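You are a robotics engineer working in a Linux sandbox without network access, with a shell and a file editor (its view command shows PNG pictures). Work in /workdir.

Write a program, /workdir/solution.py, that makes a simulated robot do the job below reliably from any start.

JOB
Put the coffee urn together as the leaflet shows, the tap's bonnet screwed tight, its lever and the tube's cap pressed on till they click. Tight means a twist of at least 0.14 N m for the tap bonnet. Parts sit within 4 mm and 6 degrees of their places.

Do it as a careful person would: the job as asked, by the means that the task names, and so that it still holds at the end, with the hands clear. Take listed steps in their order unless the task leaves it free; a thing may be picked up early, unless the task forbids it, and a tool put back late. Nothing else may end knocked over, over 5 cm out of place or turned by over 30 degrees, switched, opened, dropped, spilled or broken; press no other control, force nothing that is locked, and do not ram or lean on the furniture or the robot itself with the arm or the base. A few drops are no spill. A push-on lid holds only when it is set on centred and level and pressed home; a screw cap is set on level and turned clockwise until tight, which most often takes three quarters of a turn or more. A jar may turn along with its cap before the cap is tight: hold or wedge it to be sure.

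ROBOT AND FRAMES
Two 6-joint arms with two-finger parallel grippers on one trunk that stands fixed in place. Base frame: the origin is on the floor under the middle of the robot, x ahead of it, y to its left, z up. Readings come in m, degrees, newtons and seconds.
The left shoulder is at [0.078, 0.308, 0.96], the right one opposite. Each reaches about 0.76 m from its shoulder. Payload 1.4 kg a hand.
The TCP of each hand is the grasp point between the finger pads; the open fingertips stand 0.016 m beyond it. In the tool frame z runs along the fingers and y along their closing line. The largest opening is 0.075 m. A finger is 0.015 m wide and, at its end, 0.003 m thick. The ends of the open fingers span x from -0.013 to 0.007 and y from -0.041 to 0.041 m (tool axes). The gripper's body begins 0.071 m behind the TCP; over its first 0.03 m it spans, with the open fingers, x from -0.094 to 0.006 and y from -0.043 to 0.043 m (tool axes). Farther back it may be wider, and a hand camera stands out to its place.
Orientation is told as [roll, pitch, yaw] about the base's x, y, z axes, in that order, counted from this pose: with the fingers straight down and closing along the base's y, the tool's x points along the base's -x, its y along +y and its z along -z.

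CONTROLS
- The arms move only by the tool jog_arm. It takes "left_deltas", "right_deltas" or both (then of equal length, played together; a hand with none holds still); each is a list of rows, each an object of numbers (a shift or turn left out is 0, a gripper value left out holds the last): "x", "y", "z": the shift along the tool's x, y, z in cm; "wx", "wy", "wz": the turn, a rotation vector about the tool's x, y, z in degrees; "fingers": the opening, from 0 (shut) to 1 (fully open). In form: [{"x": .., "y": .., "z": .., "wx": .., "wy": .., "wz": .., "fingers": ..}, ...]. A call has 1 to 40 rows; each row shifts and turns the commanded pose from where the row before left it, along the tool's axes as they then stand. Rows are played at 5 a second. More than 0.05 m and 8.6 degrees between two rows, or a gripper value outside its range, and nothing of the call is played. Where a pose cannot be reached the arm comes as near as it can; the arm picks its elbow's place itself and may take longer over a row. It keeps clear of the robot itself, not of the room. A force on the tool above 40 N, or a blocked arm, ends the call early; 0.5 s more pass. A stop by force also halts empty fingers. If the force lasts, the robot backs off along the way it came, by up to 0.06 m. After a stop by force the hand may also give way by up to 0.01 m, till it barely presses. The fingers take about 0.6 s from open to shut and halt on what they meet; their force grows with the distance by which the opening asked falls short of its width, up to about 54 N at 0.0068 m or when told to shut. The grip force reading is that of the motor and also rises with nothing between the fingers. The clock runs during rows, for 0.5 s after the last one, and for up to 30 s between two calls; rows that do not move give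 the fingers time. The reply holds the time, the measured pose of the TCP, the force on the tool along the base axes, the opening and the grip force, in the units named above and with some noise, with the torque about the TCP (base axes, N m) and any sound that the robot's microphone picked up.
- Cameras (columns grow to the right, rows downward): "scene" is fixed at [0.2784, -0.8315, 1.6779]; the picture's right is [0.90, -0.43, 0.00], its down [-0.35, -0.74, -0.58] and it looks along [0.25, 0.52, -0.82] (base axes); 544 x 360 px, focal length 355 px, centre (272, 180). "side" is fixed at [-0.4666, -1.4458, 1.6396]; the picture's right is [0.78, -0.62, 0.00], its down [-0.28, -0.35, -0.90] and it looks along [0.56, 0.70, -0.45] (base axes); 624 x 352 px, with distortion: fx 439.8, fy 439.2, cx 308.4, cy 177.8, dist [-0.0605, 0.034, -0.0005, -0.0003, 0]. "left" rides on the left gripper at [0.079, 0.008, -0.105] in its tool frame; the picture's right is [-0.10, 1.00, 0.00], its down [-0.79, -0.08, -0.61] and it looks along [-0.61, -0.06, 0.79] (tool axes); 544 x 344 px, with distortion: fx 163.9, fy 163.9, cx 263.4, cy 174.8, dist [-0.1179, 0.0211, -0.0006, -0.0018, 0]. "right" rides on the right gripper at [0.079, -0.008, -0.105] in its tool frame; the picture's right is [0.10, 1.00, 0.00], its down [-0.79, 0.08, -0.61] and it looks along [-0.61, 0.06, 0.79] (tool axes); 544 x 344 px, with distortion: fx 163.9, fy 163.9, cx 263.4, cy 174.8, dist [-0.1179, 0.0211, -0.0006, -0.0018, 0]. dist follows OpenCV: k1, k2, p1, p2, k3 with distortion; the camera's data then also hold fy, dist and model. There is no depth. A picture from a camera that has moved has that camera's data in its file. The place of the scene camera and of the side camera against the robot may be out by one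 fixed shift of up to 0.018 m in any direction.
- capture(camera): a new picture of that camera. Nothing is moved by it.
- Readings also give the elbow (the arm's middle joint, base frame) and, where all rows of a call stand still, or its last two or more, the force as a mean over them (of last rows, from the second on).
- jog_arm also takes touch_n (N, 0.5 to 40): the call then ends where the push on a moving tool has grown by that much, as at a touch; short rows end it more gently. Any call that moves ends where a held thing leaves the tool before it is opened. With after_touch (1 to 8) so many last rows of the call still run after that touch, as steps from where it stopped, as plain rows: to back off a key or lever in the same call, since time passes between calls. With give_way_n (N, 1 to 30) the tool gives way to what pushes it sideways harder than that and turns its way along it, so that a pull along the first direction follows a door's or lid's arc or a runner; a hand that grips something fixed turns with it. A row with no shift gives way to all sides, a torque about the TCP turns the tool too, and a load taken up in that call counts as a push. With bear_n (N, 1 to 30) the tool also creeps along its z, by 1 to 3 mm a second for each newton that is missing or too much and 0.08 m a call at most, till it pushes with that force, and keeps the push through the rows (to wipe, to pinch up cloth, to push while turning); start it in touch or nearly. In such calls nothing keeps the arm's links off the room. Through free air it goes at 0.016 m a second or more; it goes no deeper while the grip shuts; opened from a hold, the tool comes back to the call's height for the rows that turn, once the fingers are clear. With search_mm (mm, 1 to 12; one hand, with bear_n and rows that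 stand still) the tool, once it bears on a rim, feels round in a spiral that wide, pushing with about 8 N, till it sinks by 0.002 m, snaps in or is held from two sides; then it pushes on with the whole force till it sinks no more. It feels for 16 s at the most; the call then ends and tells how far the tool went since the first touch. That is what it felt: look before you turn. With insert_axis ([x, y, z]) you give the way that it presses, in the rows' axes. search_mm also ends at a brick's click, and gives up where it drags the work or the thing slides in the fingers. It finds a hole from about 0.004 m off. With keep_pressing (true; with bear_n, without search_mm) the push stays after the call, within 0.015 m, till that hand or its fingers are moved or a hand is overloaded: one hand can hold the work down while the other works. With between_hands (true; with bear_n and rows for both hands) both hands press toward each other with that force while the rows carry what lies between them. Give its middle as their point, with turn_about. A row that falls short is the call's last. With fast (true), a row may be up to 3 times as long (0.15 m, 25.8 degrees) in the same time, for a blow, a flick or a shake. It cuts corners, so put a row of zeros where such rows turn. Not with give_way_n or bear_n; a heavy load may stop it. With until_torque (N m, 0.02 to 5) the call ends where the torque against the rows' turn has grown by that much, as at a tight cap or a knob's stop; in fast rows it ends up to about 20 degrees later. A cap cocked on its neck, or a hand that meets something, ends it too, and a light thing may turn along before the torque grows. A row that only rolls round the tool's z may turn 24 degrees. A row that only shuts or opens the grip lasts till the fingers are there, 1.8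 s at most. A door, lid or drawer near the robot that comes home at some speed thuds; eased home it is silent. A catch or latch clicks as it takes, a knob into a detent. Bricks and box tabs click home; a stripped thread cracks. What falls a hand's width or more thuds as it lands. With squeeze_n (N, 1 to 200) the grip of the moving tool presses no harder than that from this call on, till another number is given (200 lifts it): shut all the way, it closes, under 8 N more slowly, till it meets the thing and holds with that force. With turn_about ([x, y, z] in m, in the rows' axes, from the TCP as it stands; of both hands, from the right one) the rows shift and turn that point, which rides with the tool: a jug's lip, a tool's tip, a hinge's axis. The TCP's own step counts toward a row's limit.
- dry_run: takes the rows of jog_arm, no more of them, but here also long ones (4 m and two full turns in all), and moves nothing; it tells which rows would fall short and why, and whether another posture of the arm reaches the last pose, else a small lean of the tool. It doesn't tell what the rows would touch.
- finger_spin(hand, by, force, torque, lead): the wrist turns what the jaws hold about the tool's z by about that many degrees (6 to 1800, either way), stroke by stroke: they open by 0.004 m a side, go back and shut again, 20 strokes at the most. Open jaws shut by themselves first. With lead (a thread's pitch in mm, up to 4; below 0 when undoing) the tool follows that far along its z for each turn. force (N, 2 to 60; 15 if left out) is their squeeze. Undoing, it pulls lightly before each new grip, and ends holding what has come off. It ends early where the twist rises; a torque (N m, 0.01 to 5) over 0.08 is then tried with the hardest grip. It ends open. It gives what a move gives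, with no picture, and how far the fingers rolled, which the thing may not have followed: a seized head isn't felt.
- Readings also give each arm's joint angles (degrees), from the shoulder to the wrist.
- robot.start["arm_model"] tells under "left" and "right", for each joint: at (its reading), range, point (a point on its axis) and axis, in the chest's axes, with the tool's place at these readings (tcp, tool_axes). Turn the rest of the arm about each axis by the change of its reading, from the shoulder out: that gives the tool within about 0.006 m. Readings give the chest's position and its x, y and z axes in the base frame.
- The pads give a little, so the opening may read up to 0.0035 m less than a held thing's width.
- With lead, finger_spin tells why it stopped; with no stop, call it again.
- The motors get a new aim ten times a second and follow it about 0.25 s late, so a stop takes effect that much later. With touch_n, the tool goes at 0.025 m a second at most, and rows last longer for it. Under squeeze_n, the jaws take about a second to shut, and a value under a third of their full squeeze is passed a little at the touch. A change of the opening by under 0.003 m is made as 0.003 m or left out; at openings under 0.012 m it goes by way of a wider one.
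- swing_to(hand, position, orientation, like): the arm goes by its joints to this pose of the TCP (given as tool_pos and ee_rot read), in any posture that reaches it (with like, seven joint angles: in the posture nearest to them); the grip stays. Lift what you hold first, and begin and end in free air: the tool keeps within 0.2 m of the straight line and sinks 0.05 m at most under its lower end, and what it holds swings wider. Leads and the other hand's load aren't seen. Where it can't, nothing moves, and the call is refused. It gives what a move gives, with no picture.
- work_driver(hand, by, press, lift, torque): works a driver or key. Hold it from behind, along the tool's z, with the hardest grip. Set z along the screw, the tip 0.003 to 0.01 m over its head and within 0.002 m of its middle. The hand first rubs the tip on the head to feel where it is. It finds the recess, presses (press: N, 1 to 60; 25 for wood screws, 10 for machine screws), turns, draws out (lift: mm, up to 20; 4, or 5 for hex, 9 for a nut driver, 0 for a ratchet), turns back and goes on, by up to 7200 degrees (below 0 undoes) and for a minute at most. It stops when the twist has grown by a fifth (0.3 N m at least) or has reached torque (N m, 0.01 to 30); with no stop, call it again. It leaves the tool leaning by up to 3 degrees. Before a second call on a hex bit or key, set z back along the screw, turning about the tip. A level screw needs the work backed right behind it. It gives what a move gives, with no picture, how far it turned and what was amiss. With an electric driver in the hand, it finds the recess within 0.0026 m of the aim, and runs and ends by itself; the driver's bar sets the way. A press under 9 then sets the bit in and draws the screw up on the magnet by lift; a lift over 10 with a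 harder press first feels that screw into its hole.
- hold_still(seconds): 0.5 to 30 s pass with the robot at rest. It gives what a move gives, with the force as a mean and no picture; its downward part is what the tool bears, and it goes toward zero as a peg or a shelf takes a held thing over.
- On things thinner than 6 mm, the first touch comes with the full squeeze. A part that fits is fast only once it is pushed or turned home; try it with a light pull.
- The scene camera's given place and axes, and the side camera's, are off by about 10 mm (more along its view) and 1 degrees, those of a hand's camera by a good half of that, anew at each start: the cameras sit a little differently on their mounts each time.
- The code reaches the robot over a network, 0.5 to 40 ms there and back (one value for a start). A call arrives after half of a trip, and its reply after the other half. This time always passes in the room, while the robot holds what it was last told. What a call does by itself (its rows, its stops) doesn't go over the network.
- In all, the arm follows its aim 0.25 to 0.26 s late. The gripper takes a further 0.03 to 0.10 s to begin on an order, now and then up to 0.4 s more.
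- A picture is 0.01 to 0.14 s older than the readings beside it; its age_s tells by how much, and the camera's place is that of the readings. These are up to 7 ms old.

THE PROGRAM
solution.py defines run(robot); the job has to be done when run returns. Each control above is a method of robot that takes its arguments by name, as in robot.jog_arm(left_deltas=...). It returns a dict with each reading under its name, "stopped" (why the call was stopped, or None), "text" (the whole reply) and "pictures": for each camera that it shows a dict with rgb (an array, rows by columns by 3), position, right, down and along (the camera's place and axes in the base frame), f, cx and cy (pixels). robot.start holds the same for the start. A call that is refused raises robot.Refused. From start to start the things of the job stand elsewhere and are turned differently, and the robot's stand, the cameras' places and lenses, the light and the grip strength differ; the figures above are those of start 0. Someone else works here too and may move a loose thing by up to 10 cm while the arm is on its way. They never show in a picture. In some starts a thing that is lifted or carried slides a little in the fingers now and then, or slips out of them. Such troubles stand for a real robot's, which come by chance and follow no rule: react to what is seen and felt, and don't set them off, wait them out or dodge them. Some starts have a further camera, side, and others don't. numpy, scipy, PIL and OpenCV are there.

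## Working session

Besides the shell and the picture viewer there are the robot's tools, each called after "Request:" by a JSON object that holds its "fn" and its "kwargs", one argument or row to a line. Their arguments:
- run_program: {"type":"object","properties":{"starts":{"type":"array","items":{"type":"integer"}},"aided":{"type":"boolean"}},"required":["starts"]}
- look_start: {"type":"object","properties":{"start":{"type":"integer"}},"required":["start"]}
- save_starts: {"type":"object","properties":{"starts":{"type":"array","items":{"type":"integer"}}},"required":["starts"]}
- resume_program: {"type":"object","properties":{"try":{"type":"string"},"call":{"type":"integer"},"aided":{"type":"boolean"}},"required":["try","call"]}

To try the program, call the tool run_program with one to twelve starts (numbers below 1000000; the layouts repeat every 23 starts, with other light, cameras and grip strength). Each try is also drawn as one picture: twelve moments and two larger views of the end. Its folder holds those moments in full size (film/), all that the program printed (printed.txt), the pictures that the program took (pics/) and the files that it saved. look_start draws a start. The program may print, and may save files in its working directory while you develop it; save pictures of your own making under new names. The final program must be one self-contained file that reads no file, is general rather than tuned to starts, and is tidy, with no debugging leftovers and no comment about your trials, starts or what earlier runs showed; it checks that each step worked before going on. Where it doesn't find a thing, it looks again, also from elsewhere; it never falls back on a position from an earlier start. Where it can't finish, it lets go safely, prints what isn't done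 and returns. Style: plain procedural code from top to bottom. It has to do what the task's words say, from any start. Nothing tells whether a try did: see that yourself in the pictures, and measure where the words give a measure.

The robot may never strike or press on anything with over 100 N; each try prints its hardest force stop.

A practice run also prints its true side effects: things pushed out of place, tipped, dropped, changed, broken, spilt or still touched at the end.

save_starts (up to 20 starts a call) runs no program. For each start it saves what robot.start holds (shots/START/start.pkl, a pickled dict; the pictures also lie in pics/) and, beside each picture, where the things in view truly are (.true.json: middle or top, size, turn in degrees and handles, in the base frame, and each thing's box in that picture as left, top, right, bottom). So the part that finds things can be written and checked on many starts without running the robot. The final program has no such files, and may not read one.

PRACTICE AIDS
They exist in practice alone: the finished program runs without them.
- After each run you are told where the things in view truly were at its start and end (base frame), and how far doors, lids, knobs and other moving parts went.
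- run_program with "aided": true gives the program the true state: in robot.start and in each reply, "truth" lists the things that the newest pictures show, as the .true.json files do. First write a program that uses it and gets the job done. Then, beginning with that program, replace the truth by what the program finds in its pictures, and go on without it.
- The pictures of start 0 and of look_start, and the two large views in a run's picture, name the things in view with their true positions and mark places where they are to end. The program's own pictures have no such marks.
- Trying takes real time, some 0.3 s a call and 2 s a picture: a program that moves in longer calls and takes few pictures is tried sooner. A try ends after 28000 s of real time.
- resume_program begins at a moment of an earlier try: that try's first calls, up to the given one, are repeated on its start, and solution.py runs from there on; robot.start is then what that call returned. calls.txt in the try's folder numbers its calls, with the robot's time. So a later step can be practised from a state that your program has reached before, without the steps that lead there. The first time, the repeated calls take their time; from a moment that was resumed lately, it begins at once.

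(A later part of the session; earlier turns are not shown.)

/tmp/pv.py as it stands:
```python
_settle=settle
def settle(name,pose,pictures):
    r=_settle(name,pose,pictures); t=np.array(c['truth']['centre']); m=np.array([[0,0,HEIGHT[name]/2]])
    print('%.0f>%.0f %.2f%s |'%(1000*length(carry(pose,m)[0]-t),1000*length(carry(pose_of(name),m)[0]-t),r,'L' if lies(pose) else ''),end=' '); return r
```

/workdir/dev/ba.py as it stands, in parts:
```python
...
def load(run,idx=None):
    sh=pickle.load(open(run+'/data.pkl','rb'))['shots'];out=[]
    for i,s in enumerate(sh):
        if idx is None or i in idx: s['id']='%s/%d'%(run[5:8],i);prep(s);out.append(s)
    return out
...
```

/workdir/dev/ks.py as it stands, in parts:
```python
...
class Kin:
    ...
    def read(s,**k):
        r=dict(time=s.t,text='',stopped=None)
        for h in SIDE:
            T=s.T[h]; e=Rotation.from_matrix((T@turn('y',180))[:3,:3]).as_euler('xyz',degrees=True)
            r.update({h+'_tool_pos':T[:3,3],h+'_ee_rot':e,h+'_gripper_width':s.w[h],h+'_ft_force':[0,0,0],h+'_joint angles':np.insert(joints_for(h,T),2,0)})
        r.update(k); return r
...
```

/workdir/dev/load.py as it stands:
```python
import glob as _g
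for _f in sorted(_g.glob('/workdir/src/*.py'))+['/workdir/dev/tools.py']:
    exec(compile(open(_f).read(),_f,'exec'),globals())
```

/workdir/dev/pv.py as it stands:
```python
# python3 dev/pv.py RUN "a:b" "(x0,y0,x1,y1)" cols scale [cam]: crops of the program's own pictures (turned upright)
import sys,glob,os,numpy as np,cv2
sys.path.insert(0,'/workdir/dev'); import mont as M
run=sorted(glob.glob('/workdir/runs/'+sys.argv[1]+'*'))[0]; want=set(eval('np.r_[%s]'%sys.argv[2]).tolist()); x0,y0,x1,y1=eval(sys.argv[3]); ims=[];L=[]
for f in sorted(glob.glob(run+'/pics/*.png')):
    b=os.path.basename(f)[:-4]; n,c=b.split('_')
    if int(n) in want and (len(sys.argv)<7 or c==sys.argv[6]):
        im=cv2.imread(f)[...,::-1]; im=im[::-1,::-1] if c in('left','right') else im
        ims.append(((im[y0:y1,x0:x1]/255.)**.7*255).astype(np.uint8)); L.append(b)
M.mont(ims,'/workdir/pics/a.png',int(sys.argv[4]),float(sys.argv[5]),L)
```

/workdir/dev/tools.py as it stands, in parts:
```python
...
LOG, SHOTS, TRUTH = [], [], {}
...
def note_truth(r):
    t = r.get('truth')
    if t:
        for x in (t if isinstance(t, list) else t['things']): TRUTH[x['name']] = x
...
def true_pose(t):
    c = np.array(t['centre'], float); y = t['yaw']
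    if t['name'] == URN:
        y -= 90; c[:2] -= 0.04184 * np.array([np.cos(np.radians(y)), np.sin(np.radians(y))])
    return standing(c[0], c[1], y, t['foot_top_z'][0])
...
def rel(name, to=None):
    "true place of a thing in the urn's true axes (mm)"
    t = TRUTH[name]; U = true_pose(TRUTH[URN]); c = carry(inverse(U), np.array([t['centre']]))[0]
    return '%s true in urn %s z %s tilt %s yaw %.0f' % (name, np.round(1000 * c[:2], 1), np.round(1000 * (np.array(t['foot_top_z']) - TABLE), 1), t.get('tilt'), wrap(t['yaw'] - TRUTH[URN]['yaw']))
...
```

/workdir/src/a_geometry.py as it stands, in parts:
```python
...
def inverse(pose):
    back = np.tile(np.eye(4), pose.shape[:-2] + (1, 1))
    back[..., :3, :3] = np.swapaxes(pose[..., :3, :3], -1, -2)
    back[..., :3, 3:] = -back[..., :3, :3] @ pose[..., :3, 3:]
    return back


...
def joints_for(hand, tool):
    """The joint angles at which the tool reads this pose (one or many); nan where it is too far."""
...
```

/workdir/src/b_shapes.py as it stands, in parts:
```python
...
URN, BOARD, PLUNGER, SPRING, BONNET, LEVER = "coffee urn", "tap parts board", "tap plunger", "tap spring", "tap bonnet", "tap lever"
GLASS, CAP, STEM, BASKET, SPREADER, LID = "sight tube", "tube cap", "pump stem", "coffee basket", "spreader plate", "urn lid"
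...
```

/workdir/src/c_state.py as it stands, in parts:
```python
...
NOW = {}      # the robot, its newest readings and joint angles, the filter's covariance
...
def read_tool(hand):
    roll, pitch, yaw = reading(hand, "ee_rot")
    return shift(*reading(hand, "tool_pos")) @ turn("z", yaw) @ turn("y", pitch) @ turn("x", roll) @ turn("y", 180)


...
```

```bash
cd /workdir && ls runs/075_start172/pics | wc -l; ls runs/075_start172/pics | grep png | sed 's/.png//' | tr '\n' ' ' | cut -c1-3000; echo; ls runs/075_start172/film; wc -l runs/075_start172/calls.txt; ls dev/pv.py
```

```text
978
000_left 000_right 000_scene 000_side 007_left 010_left 012_left 015_right 017_right 019_right 020_scene 024_left 025_right 030_right 033_right 039_right 042_right 049_right 053_right 056_right 073_left 074_right 081_left 083_left 086_left 089_right 091_right 094_right 095_scene 099_left 1005_right 1006_left 1008_right 1009_left 1011_right 1012_left 1014_right 1015_left 101_left 1021_right 1022_left 1024_right 1025_left 1027_right 1028_left 1030_right 1031_left 1038_right 1039_left 1043_right 1049_right 1052_left 1053_right 1057_right 1059_right 1064_right 1067_left 1068_right 1069_left 1071_right 1072_left 1074_right 1075_left 107_left 1081_right 1082_left 1084_right 1085_left 1087_right 1088_left 1091_right 1092_left 1098_right 1099_left 109_left 1101_right 1102_left 1104_right 1105_left 1107_right 1108_left 1116_right 1117_left 1119_right 111_left 1120_left 1122_right 1123_left 1125_right 1126_left 1132_right 1133_left 1135_right 1136_left 1138_right 1139_left 1141_right 1142_left 1148_right 1149_left 114_left 1151_right 1152_left 1154_right 1155_left 1157_right 1158_left 1164_right 1165_left 116_left 1170_right 1176_right 1179_left 1180_right 1184_right 1186_right 1191_right 1194_left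 1195_right 1196_left 1198_right 1199_left 1201_right 1202_left 1209_right 1210_left 1212_right 1213_left 1215_right 1216_left 1218_right 1219_left 121_left 1225_right 1226_left 1228_right 1229_left 1232_right 1233_left 1235_right 1236_left 1242_right 1243_left 1245_right 1246_left 1248_right 1249_left 1251_right 1252_left 1259_right 125_left 1260_left 1262_right 1263_left 1265_right 1266_left 1268_right 1269_left 1275_right 1276_left 1278_right 1279_left 1281_right 1282_left 1284_right 1285_left 128_left 1291_right 1292_left 1296_right 129_right 1302_right 134_left 136_left 141_left 144_left 146_left 148_left 150_left 155_left 162_left 166_left 167_right 171_right 173_right 179_right 181_right 183_right 185_right 187_right 193_right 253_right 257_left 258_right 262_left 264_left 269_left 271_left 273_left 276_left 278_left 283_left 292_left 296_left 297_right 301_right 303_right 308_right 310_right 313_right 315_right 317_right 322_right 324_right 327_right 329_right 332_right 336_left 337_right 341_right 343_right 346_left 347_right 354_left 356_left 358_left 360_right 362_right 364_right 365_scene 367_right 369_right 374_left 377_right 379_right 382_right 384_right 390_right 392_right 394_right 396_right 398_right 403_right 412_right 417_left 418_right 422_right 424_right 429_right 431_right 433_right 435_right 442_right 444_right 446_right 448_right 454_right 456_right 458_right 460_right 466_right 468_right 470_right 472_right 478_right 481_right 483_right 485_right 491_right 493_right 495_right 497_right 503_right 506_right 509_left 510_right 514_right 517_right 526_left 527_right 533_left 535_left 537_left 539_right 541_right 543_right 544_scene 547_right 549_right 554_right 559_left 560_right 561_left 563_right 564_left 566_right 567_left 573_right 574_le

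00_0s.png
01_77s.png
02_113s.png
03_176s.png
04_273s.png
05_383s.png
06_578s.png
07_749s.png
08_924s.png
09_1139s.png
10_1333s.png
11_1559s.png
1246 runs/075_start172/calls.txtls: cannot access 'dev/pv.py': No such file or directory
```

View /workdir/runs/075_start172/film.png

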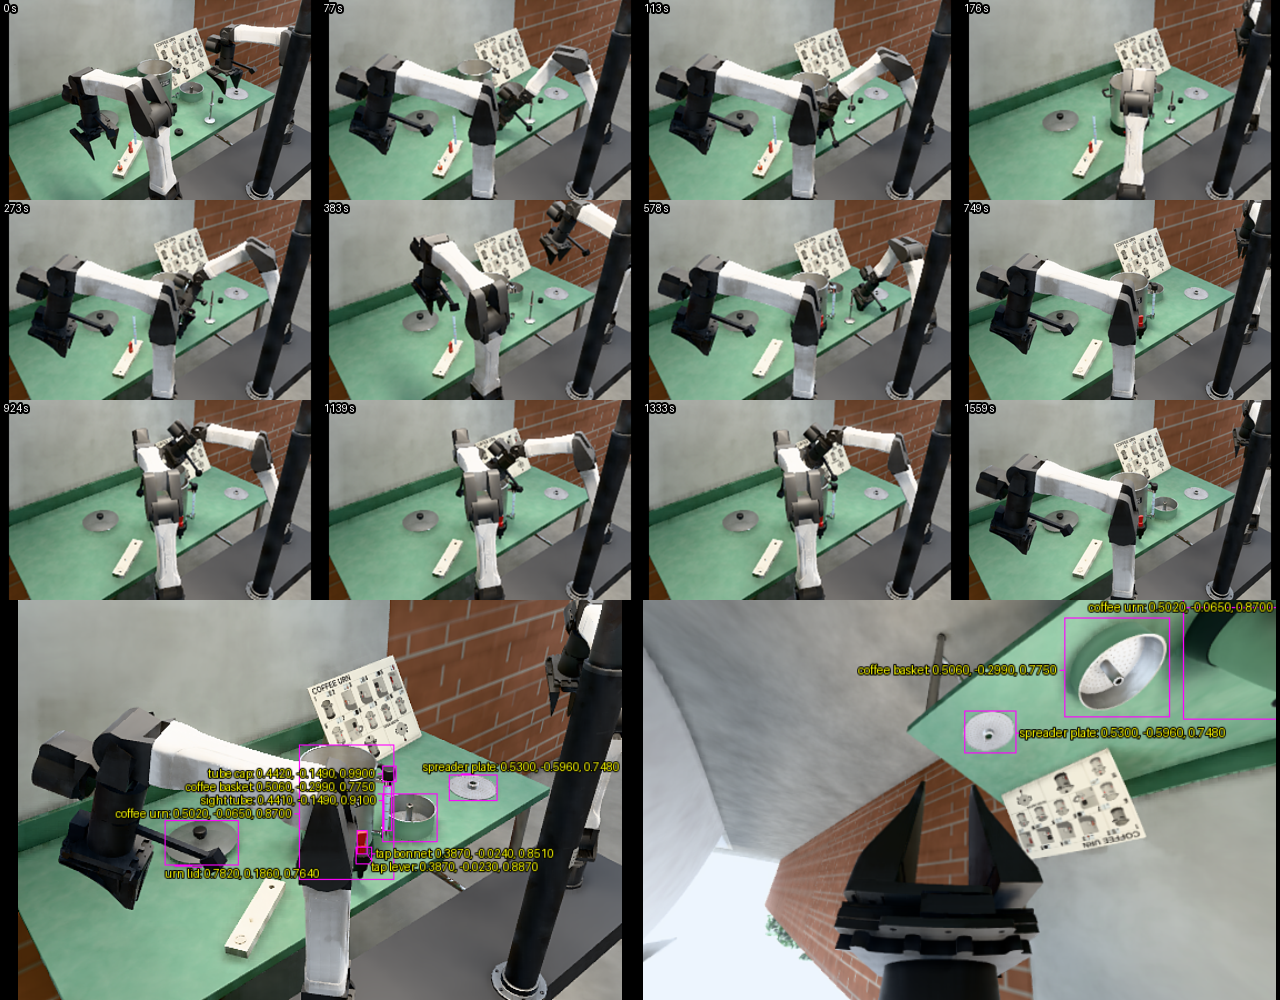

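```bash
cd /workdir && cat > dev/pv.py <<'E'
import sys,glob,os,cv2,numpy as np
run,rng,box,cols,scale=sys.argv[1],sys.argv[2],eval(sys.argv[3]),int(sys.argv[4]),float(sys.argv[5]); cam=sys.argv[6] if len(sys.argv)>6 else ''
d=sorted(glob.glob('/workdir/runs/'+run+'*'))[0]
fs=sorted(glob.glob(d+'/pics/*%s.png'%cam),key=lambda f:int(os.path.basename(f).split('_')[0]))
num=lambda f:int(os.path.basename(f).split('_')[0])
if ':' in rng: a,b=map(int,rng.split(':')); fs=[f for f in fs if a<=num(f)<=b]
else: fs=[f for f in fs if num(f) in eval('['+rng+']')]
T=[]
for f in fs:
    im=cv2.resize(cv2.imread(f)[box[1]:box[3],box[0]:box[2]],None,fx=scale,fy=scale,interpolation=cv2.INTER_CUBIC)
    cv2.putText(im,os.path.basename(f)[:-4],(2,12),0,.45,(0,255,255)); T.append(im)
T+=[0*T[0]]*(-len(T)%cols)
cv2.imwrite('/workdir/pics/a.png',np.vstack([np.hstack(T[i:i+cols]) for i in range(0,len(T),cols)])); print(len(fs))
E
python3 dev/pv.py 075_start172 "429:506" "(150,60,390,300)" 6 1.1 right
```

```text
26
```

View /workdir/pics/a.png

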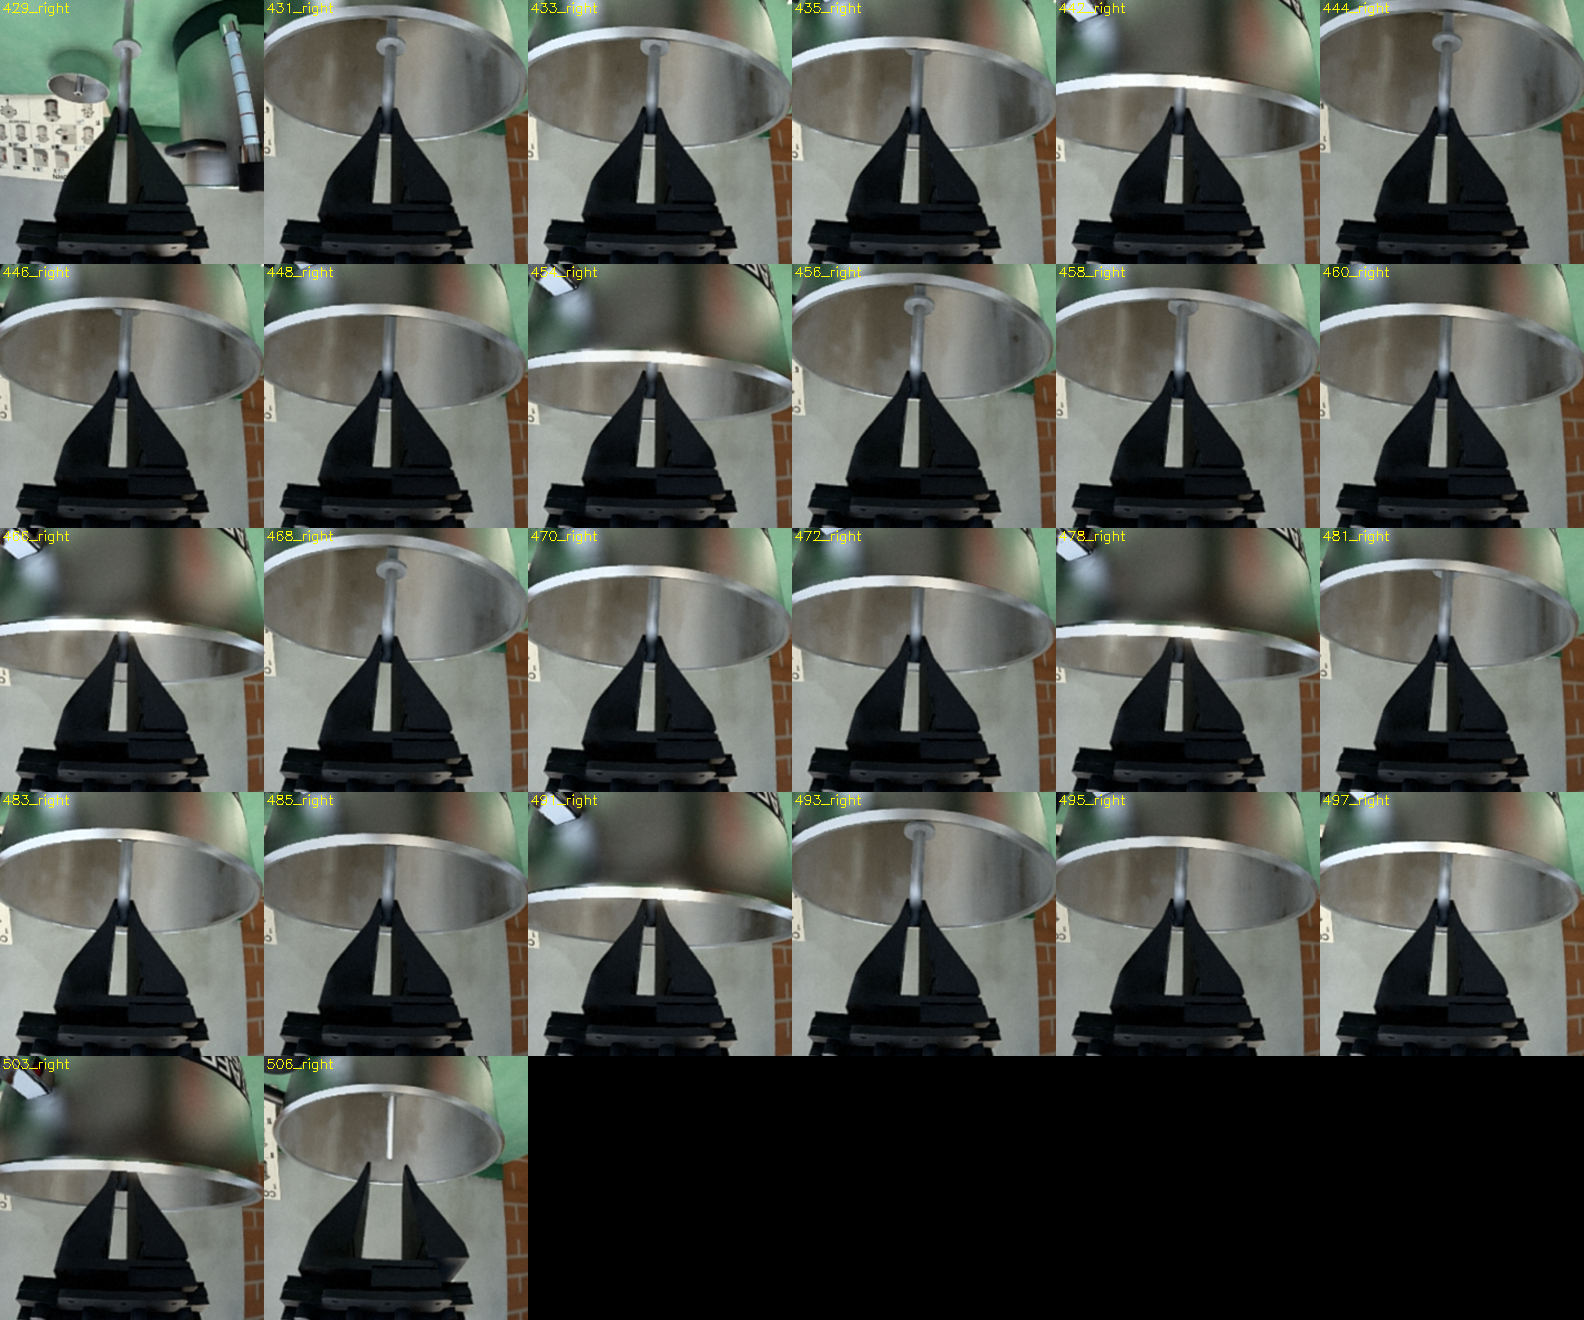

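```bash
cd /workdir && python3 dev/pv.py 075_start172 "506,509,510,526,535,537,559,561,564" "(0,0,544,344)" 3 1.0
```

```text
9
```

View /workdir/pics/a.png

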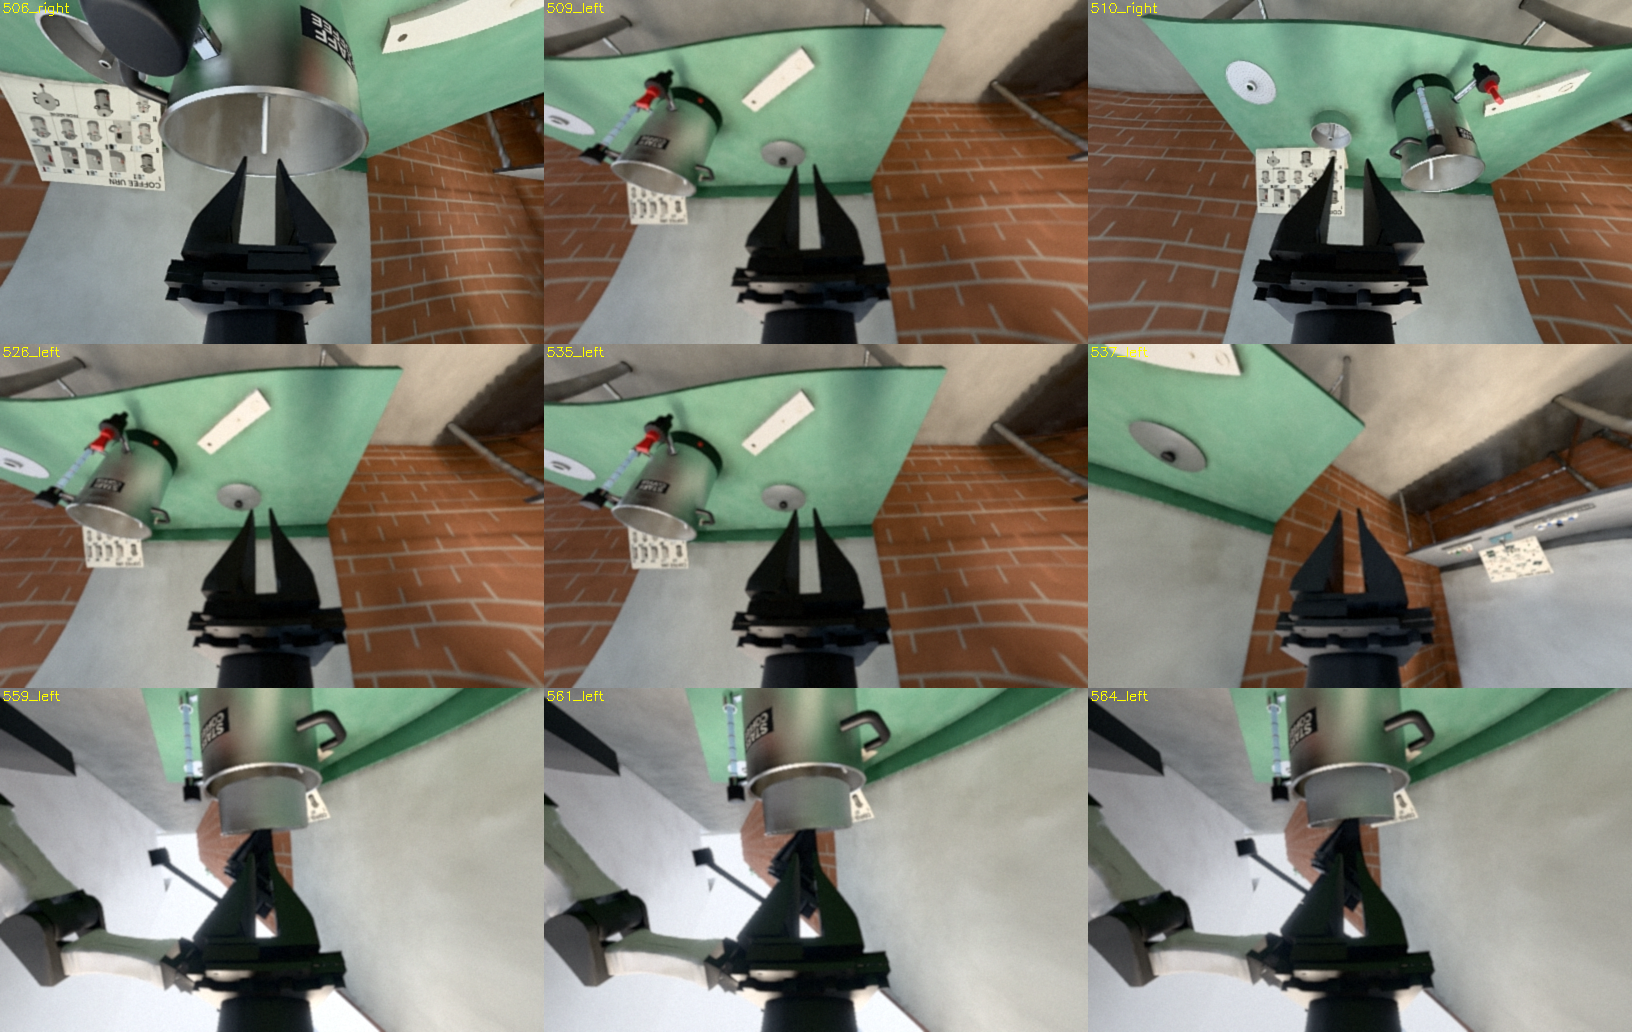

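```bash
cd /workdir && cat src/d_vision2.py; cat dev/rp.py; cat runs/075_start172/pics/506_right.json | tr -d ' \n' | cut -c1-600
```

```text
# ---------------------------------------------------------------- finding and following the things

SEEN, ABSENT = 0.55, 0.33   # shares of a thing's edges that agree with a picture


def recall(picture):
    """Let the filter's arms stand as they did when the picture was taken."""
    for hand in SIDE:
        set_angles(hand, picture["angles"][hand])


def trial(picture, name, solids=None, move=0.0):
    """Fit a thing where the filter expects it; it may also have made a move of this covariance."""
    expected, matrix = relative(picture["camera"], name)
    return fit(picture, name, expected, matrix @ NOW["doubt"] @ matrix.T + move, solids)


def observe(picture, name, solids=None, moves=()):
    """Correct the filter by a thing in a picture. Gives the share of its edges that agree, and nan if it is out of sight.
    Each move is a covariance and the merit below which it is tried; the thing has made it if that fits much better."""
    def merit(fitted):
        return fitted["share"] - 0.012 * fitted["surprise"]

    found, made, least = trial(picture, name, solids), None, 0.72 if name != URN and ON.get(name) is None else 0.58
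    if found is None or name == URN and found["count"] < 60:
        return np.nan
    for move, below in moves:
        other = trial(picture, name, solids, move) if merit(found) < below else None
        if other and other["count"] > 0.7 * found["count"] and merit(other) > max(least, merit(found) + 0.08):
            found, made = other, move
    if found["share"] < SEEN or found["surprise"] > 25:
        return min(found["share"], 0.9 * SEEN)
    if made is not None:
        add_doubt(name, made)
    weight = np.linalg.solve(found["weight"] @ doubt(0.2, 0.2, 0.1, 0.1) + np.eye(6), found["weight"])
    correct(picture["camera"], name, found["pose"], weight, found["ahead"])
    return found["share"]


def unexplained(picture, but=()):
    """The picture with the arms and the known things blanked out."""
    recall(picture)
    clear, back = picture["clear"].copy(), inverse(pose_of(picture["camera"]))
    solids = [(pose_of(other), solid) for other in SHAPES if sure(other) and other not in but for solid in SHAPES[other]]
    solids += [(np.eye(4), solid) for hand in SIDE if ON[picture["camera"]] != hand for solid in arm_solids(hand, angles(hand))]
    for pose, solid in solids:
        blank(picture, clear, carry(back @ pose, skin(solid)), 1)
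    return dict(picture, clear=clear)


def likeness(picture, solids, poses, step):
    """For each pose in the room: the share of the edges that agree with the picture, and the share that is in view."""
    recall(picture)
    seen, result = (inverse(pose_of(picture["camera"])) @ poses).astype(np.float32), np.zeros((2, len(poses)))
    samples = edge_samples(solids, 0.006)
    middle = carry(seen, samples["place"].mean(0)[None])[:, 0]
    chosen = np.flatnonzero(colours(np.ones_like(picture["clear"]), project(picture, middle)) > 0)
    for count, share in ((14, 1.0), (70, 0.08)):
        few = {key: value[np.linspace(0, len(value) - 1, count).astype(int)] for key, value in samples.items()}
        chosen = chosen[np.argsort(-result[0, chosen])[:int(share * len(chosen)) + 300]]
        result[0] = 0
        for part in np.array_split(chosen, len(chosen) // 2000 + 1) if len(chosen) else ():
            reach = np.clip(0.7 * step * picture["f"] / length(middle[part]), 1.6, 5)[:, None, None]
            scores, shows, faces = edge_scores(picture, few, seen[part], reach)
            result[:, part] = np.array([(scores * shows).sum(1), shows.sum(1)]) / (faces.sum(1) + 1)
    return result


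def seek(name, pictures, solids, step, yaws, blur):
    """The few poses in reach at which the solids, standing upright, agree best with the pictures."""
    grid = np.stack(np.meshgrid(np.arange(-0.1, 1.0, step), np.arange(-1.05, 1.05, step), yaws, indexing="ij"), -1)
    near = np.min([length(grid[..., :2] - shoulder(hand)[:2]) for hand in SIDE], 0)
    free = (near > 0.15) & (near < (0.95 if name == LEAFLET else 0.85))
    poses = standing(*grid[free].T)
    agree, view, sharp = np.zeros((3,) + free.shape)
    for picture in pictures:
        maps = np.zeros((2,) + free.shape)
        maps[:, free] = likeness(unexplained(picture), solids, poses, step)
        size = 2 * int(round(blur / step)) + 1
        agree, view, sharp = agree + maximum_filter(maps[0], (size, size, 1)), view + maps[1], sharp + maps[0]
    merit = ((0.8 * agree + 0.2 * sharp) / (view + 1.5))[free]
    best, least = [], max(0.2, 0.7 * merit.max())
    while merit.max() > least and len(best) < 4:
        best.append(poses[merit.argmax()])
        merit[length(poses[:, :2, 3] - best[-1][:2, 3]) < 0.04] = 0
    return best
# replay pictures of a plain run with the filter of a logged run on the same start
import os,json; os.environ['KIN']='1'
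exec(open('/workdir/dev/load.py').read())
def setup(run,ck):
    global START,MOUNT
    START=pickle.load(open(f'/workdir/runs/{run}/data.pkl','rb'))['start']; begin(Fake(START)); MOUNT={h:POSE[h+' camera'] for h in SIDE}; restore(run,ck); NOW['reading']=dict(START)
def load(run,n,h,width):
    p=json.load(open(f'/workdir/runs/{run}/pics/{n:03d}_{h}.json')); p['rgb']=cv2.imread(f'/workdir/runs/{run}/pics/{n:03d}_{h}.png')[...,::-1].copy()
    set_angles(h,joints_for(h,camera_place(p)@inverse(MOUNT[h]))); NOW['reading'][h+'_gripper_width']=width; return p
def see(run,n,h,width,*first):
    global photograph
    p=load(run,n,h,width); photograph=lambda cam: prepare(cam,p); VERB['fit'].clear(); r=_look(h,*first)
    print(n,h,' '.join(VERB['fit'])[:150],*([np.round(off_seat(x),1) for x in HELD.values()])); return r
{"position":[0.3939,-0.1186,1.0548],"right":[-0.2717,0.9614,-0.0437],"down":[0.2156,0.105,0.9708],"along":[0.9379,0.2543,-0.2358],"f":163.9,"cx":263.4,"cy":174.8,"fy":163.9,"dist":[-0.1179,0.0211,-0.0006,-0.0018,0],"model":"radial","age_s":0.029}
```

```bash
cd /workdir && cat > dev/p2c.py <<'E'
import sys,glob,os
d=sorted(glob.glob('/workdir/runs/'+sys.argv[1]+'*'))[0]
ns=sorted({int(os.path.basename(f).split('_')[0]) for f in glob.glob(d+'/pics/*.png')})[1:]
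cs=[l.split()[0] for l in open(d+'/calls.txt') if 'capture' in l]
print(len(ns),len(cs),[(n,c) for n,c in zip(ns,cs) if int(sys.argv[2])<=n<=int(sys.argv[3])])
E
python3 dev/p2c.py 075_start172 417 510; sed -n '/^def rel(/,/^def /p' dev/tools.py | cut -c1-260; sed -n 1,60p dev/tools.py | cut -c1-200
```

```text
485 485 [(417, '375'), (418, '376'), (422, '380'), (424, '382'), (429, '387'), (431, '389'), (433, '391'), (435, '393'), (442, '399'), (444, '401'), (446, '403'), (448, '405'), (454, '411'), (456, '413'), (458, '415'), (460, '417'), (466, '423'), (468, '425'), (470, '427'), (472, '429'), (478, '435'), (481, '437'), (483, '439'), (485, '441'), (491, '447'), (493, '449'), (495, '451'), (497, '453'), (503, '459'), (506, '462'), (509, '465'), (510, '466')]
def rel(name, to=None):
    "true place of a thing in the urn's true axes (mm)"
    t = TRUTH[name]; U = true_pose(TRUTH[URN]); c = carry(inverse(U), np.array([t['centre']]))[0]
    return '%s true in urn %s z %s tilt %s yaw %.0f' % (name, np.round(1000 * c[:2], 1), np.round(1000 * (np.array(t['foot_top_z']) - TABLE), 1), t.get('tilt'), wrap(t['yaw'] - TRUTH[URN]['yaw']))
def est(name):
# ---- development helpers (exec'd after the source parts)
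import pickle, time
np.set_printoptions(precision=4, suppress=True, linewidth=170)
LOG, SHOTS, TRUTH = [], [], {}
_call = call
def note_truth(r):
    t = r.get('truth')
    if t:
        for x in (t if isinstance(t, list) else t['things']): TRUTH[x['name']] = x
def call(control, **k):
    r = _call(control, **k); note_truth(r)
    LOG.append((len(LOG) + 1, control, k, {a: b for a, b in r.items() if a != 'pictures'}))
    if control == 'capture':
        p = dict(r['pictures'][k['camera']])
        p.update(cam=k['camera'], n=len(LOG), tag=NOW.get('tag', ''), read={a: b for a, b in NOW['reading'].items() if a not in ('pictures', 'truth', 'text', 'arm_model')}, truth=dict(TRUTH), held=dic
        SHOTS.append(p)
    return r
def shot(cam, tag=''):
    NOW['tag'] = tag; return call('capture', camera=cam)['pictures'][cam]
def true_pose(t):
    c = np.array(t['centre'], float); y = t['yaw']
    if t['name'] == URN:
        y -= 90; c[:2] -= 0.04184 * np.array([np.cos(np.radians(y)), np.sin(np.radians(y))])
    return standing(c[0], c[1], y, t['foot_top_z'][0])
def use_truth():
    for n, t in TRUTH.items():
        if n in SHAPES and n not in HELD.values(): believe(n, true_pose(t), doubt(0.5, 0.2, 0.1, 0.5))
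def show(hand, tag=''):
    r = NOW['reading']
    extra = [l for l in r['text'].split('\n') if not l.startswith(('left_', 'right_', 'chest', 'time', 'left joints', 'right joints'))]
    print(len(LOG), tag, 't', r['time'], 'p', reading(hand, 'tool_pos'), 'F', r.get(hand + '_mean force', r[hand + '_ft_force']), 'T', r[hand + '_torque'], 'w', r[hand + '_gripper_width'], r[hand + '_
def tr(n):
    t = TRUTH[n]; print('   truth', n, true_pose(t)[:3, 3], 'yaw', t['yaw'], 'tilt', t.get('tilt'), t['foot_top_z'])
def experiment(robot, main):
    begin(robot); note_truth(robot.start)
    try: main()
    finally: pickle.dump(dict(log=LOG, shots=SHOTS, start=dict(robot.start)), open('data.pkl', 'wb'))
CAM0 = {h: np.array(m) for h, m in dict(
    left=[[-0.10, -0.79, -0.61, 0.0794], [1.0, -0.08, -0.06, 0.0068], [0, -0.61, 0.79, -0.1034], [0, 0, 0, 1]],
    right=[[0.10, -0.79, -0.61, 0.080], [1.0, 0.08, 0.06, -0.0067], [0, -0.61, 0.79, -0.105], [0, 0, 0, 1]]).items()}
def rand_view(hand, target, dist, margin=0.035, pitch=(-15, 65), down=(0, 90), n=3000, spread=0.5):
    "a random free pose from which the target is in the clear part of the picture"
    R = RANDOM
    ax = pointing(bearing(target - shoulder(hand)) + R.uniform(-110, 110, n), R.uniform(*pitch, n), R.normal(0, 18, n))
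    d = unit(np.c_[R.uniform(-spread, spread, n), R.uniform(-0.7, -0.05, n), np.ones(n)]) * R.uniform(*dist, n)[:, None]
    p = carry(CAM0[hand], d); off = np.einsum('nij,nj->ni', ax[:, :3, :3], p)
    look = np.einsum('nij,nj->ni', ax[:, :3, :3], unit(p - CAM0[hand][:3, 3])); el = np.degrees(np.arcsin(-look[:, 2]))
    ax[:, :3, 3] = target - off; q = joints_for(hand, ax)
    ok = (slack(q) > 3) & (el > down[0]) & (el < down[1]); q = q[ok]
    if len(q): q = q[clearance(hand, q, room(hand), tool_balls(hand)) > margin]
    if not len(q): return None
    q = q[:4]; return q[np.argmin(np.abs(q - angles(hand)).max(1))]
def visit(hand, target, dist, tag, **k):
    q = rand_view(hand, np.array(target), dist, **k)
    if q is None: print('no view', tag); return
    try: travel(hand, q, 0.03)
    except Trouble as e: print(tag, e); return
    jog(hand, [{}]); shot(hand, tag); use_truth()

def draw(picture, names=None, k=2.0, gamma=0.75):
```

```bash
cd /workdir && cat > solution.py <<'E'
exec(open('/workdir/dev/load.py').read())
def run(robot):
    NOW['reading'] = r = robot.hold_still(seconds=0.5)
    for c in ('scene', 'right'): note_truth(robot.capture(camera=c))
    T = read_tool('right')
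    print(rel(STEM), '| tool in urn', np.round(1000 * (inverse(true_pose(TRUTH[URN])) @ T)[:3, 3], 1), 'axis', np.round((inverse(true_pose(TRUTH[URN])) @ T)[:3, 2], 3), np.round(joints_for('right', T)))
E
```

```text
(no output)
```

Request:
{"fn": "resume_program", "kwargs": {
  "try": "075_start172",
  "call": 395,
  "aided": true
}}

```text
start 172: the program ran to its end; ended at 639 s after 3 calls; force stops 0; side effects: urn stem is still touched; picture: runs/076_start172/film.png
truly, at the start (base frame, m): coffee urn middle [0.664, -0.117, 0.87], turned -91.0 degrees; tap plunger middle [0.408, 0.284, 0.789], turned -55.0 degrees; tap spring middle [0.439, 0.239, 0.77], turned -55.0 degrees; sight tube middle [0.505, 0.145, 0.831], turned -55.0 degrees; pump stem middle [0.433, -0.268, 0.835], turned 22.0 degrees; coffee basket middle [0.676, -0.358, 0.775], turned -76.0 degrees; spreader plate middle [0.53, -0.596, 0.748], turned -168.0 degrees; urn lid middle [0.782, 0.186, 0.764], turned 118.0 degrees; tap bonnet middle [0.457, -0.077, 0.749], turned -73.0 degrees; tap lever middle [0.473, 0.191, 0.788], turned -55.0 degrees; tube cap middle [0.525, -0.451, 0.752], turned 10.0 degrees; tap parts board middle [0.456, 0.214, 0.756], turned -55.0 degrees
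truly, at the end (base frame, m): coffee urn middle [0.502, -0.065, 0.87], turned -110.0 degrees; tap plunger middle [0.387, -0.023, 0.845], turned -82.0 degrees; sight tube middle [0.441, -0.149, 0.91], turned -80.0 degrees; pump stem middle [0.539, -0.08, 0.902], turned 29.0 degrees; coffee basket middle [0.676, -0.358, 0.775], turned -76.0 degrees; spreader plate middle [0.53, -0.596, 0.748], turned -168.0 degrees; urn lid middle [0.782, 0.186, 0.764], turned 118.0 degrees; tap bonnet middle [0.387, -0.024, 0.851], turned -82.0 degrees; tap lever middle [0.387, -0.023, 0.887], turned -112.0 degrees; tube cap middle [0.441, -0.149, 0.99], turned 14.0 degrees; tap parts board middle [0.456, 0.214, 0.756], turned -55.0 degrees
pump stem true in urn [1.9 1.4] z [ 66. 259.] tilt 2 yaw 139 | tool in urn [  4.2   4.  252.2] axis [-0.492 -0.312 -0.813] [26. 35. 60. 50. 98. 13.]
```

Request:
{"fn": "resume_program", "kwargs": {
  "try": "075_start172",
  "call": 459,
  "aided": true
}}

```text
start 172: the program ran to its end; ended at 697 s after 3 calls; force stops 0; side effects: urn stem is still touched; picture: runs/077_start172/film.png
truly, at the start (base frame, m): coffee urn middle [0.664, -0.117, 0.87], turned -91.0 degrees; tap plunger middle [0.408, 0.284, 0.789], turned -55.0 degrees; tap spring middle [0.439, 0.239, 0.77], turned -55.0 degrees; sight tube middle [0.505, 0.145, 0.831], turned -55.0 degrees; pump stem middle [0.433, -0.268, 0.835], turned 22.0 degrees; coffee basket middle [0.676, -0.358, 0.775], turned -76.0 degrees; spreader plate middle [0.53, -0.596, 0.748], turned -168.0 degrees; urn lid middle [0.782, 0.186, 0.764], turned 118.0 degrees; tap bonnet middle [0.457, -0.077, 0.749], turned -73.0 degrees; tap lever middle [0.473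, 0.191, 0.788], turned -55.0 degrees; tube cap middle [0.525, -0.451, 0.752], turned 10.0 degrees; tap parts board middle [0.456, 0.214, 0.756], turned -55.0 degrees
truly, at the end (base frame, m): coffee urn middle [0.502, -0.065, 0.87], turned -110.0 degrees; sight tube middle [0.441, -0.149, 0.91], turned -80.0 degrees; pump stem middle [0.53, -0.083, 0.897], turned 27.0 degrees; coffee basket middle [0.676, -0.358, 0.775], turned -76.0 degrees; spreader plate middle [0.53, -0.596, 0.748], turned -168.0 degrees; urn lid middle [0.782, 0.186, 0.764], turned 118.0 degrees; tap bonnet middle [0.387, -0.024, 0.851], turned -82.0 degrees; tap lever middle [0.387, -0.023, 0.887], turned -112.0 degrees; tube cap middle [0.441, -0.149, 0.99], turned 14.0 degrees; tap parts board middle [0.456, 0.214, 0.756], turned -55.0 degrees
pump stem true in urn [9.4 7.3] z [ 59. 255.] tilt 6 yaw 137 | tool in urn [  5.8   7.1 244.3] axis [-0.536 -0.341 -0.773] [26. 30. 71. 40. 99. 12.]
```

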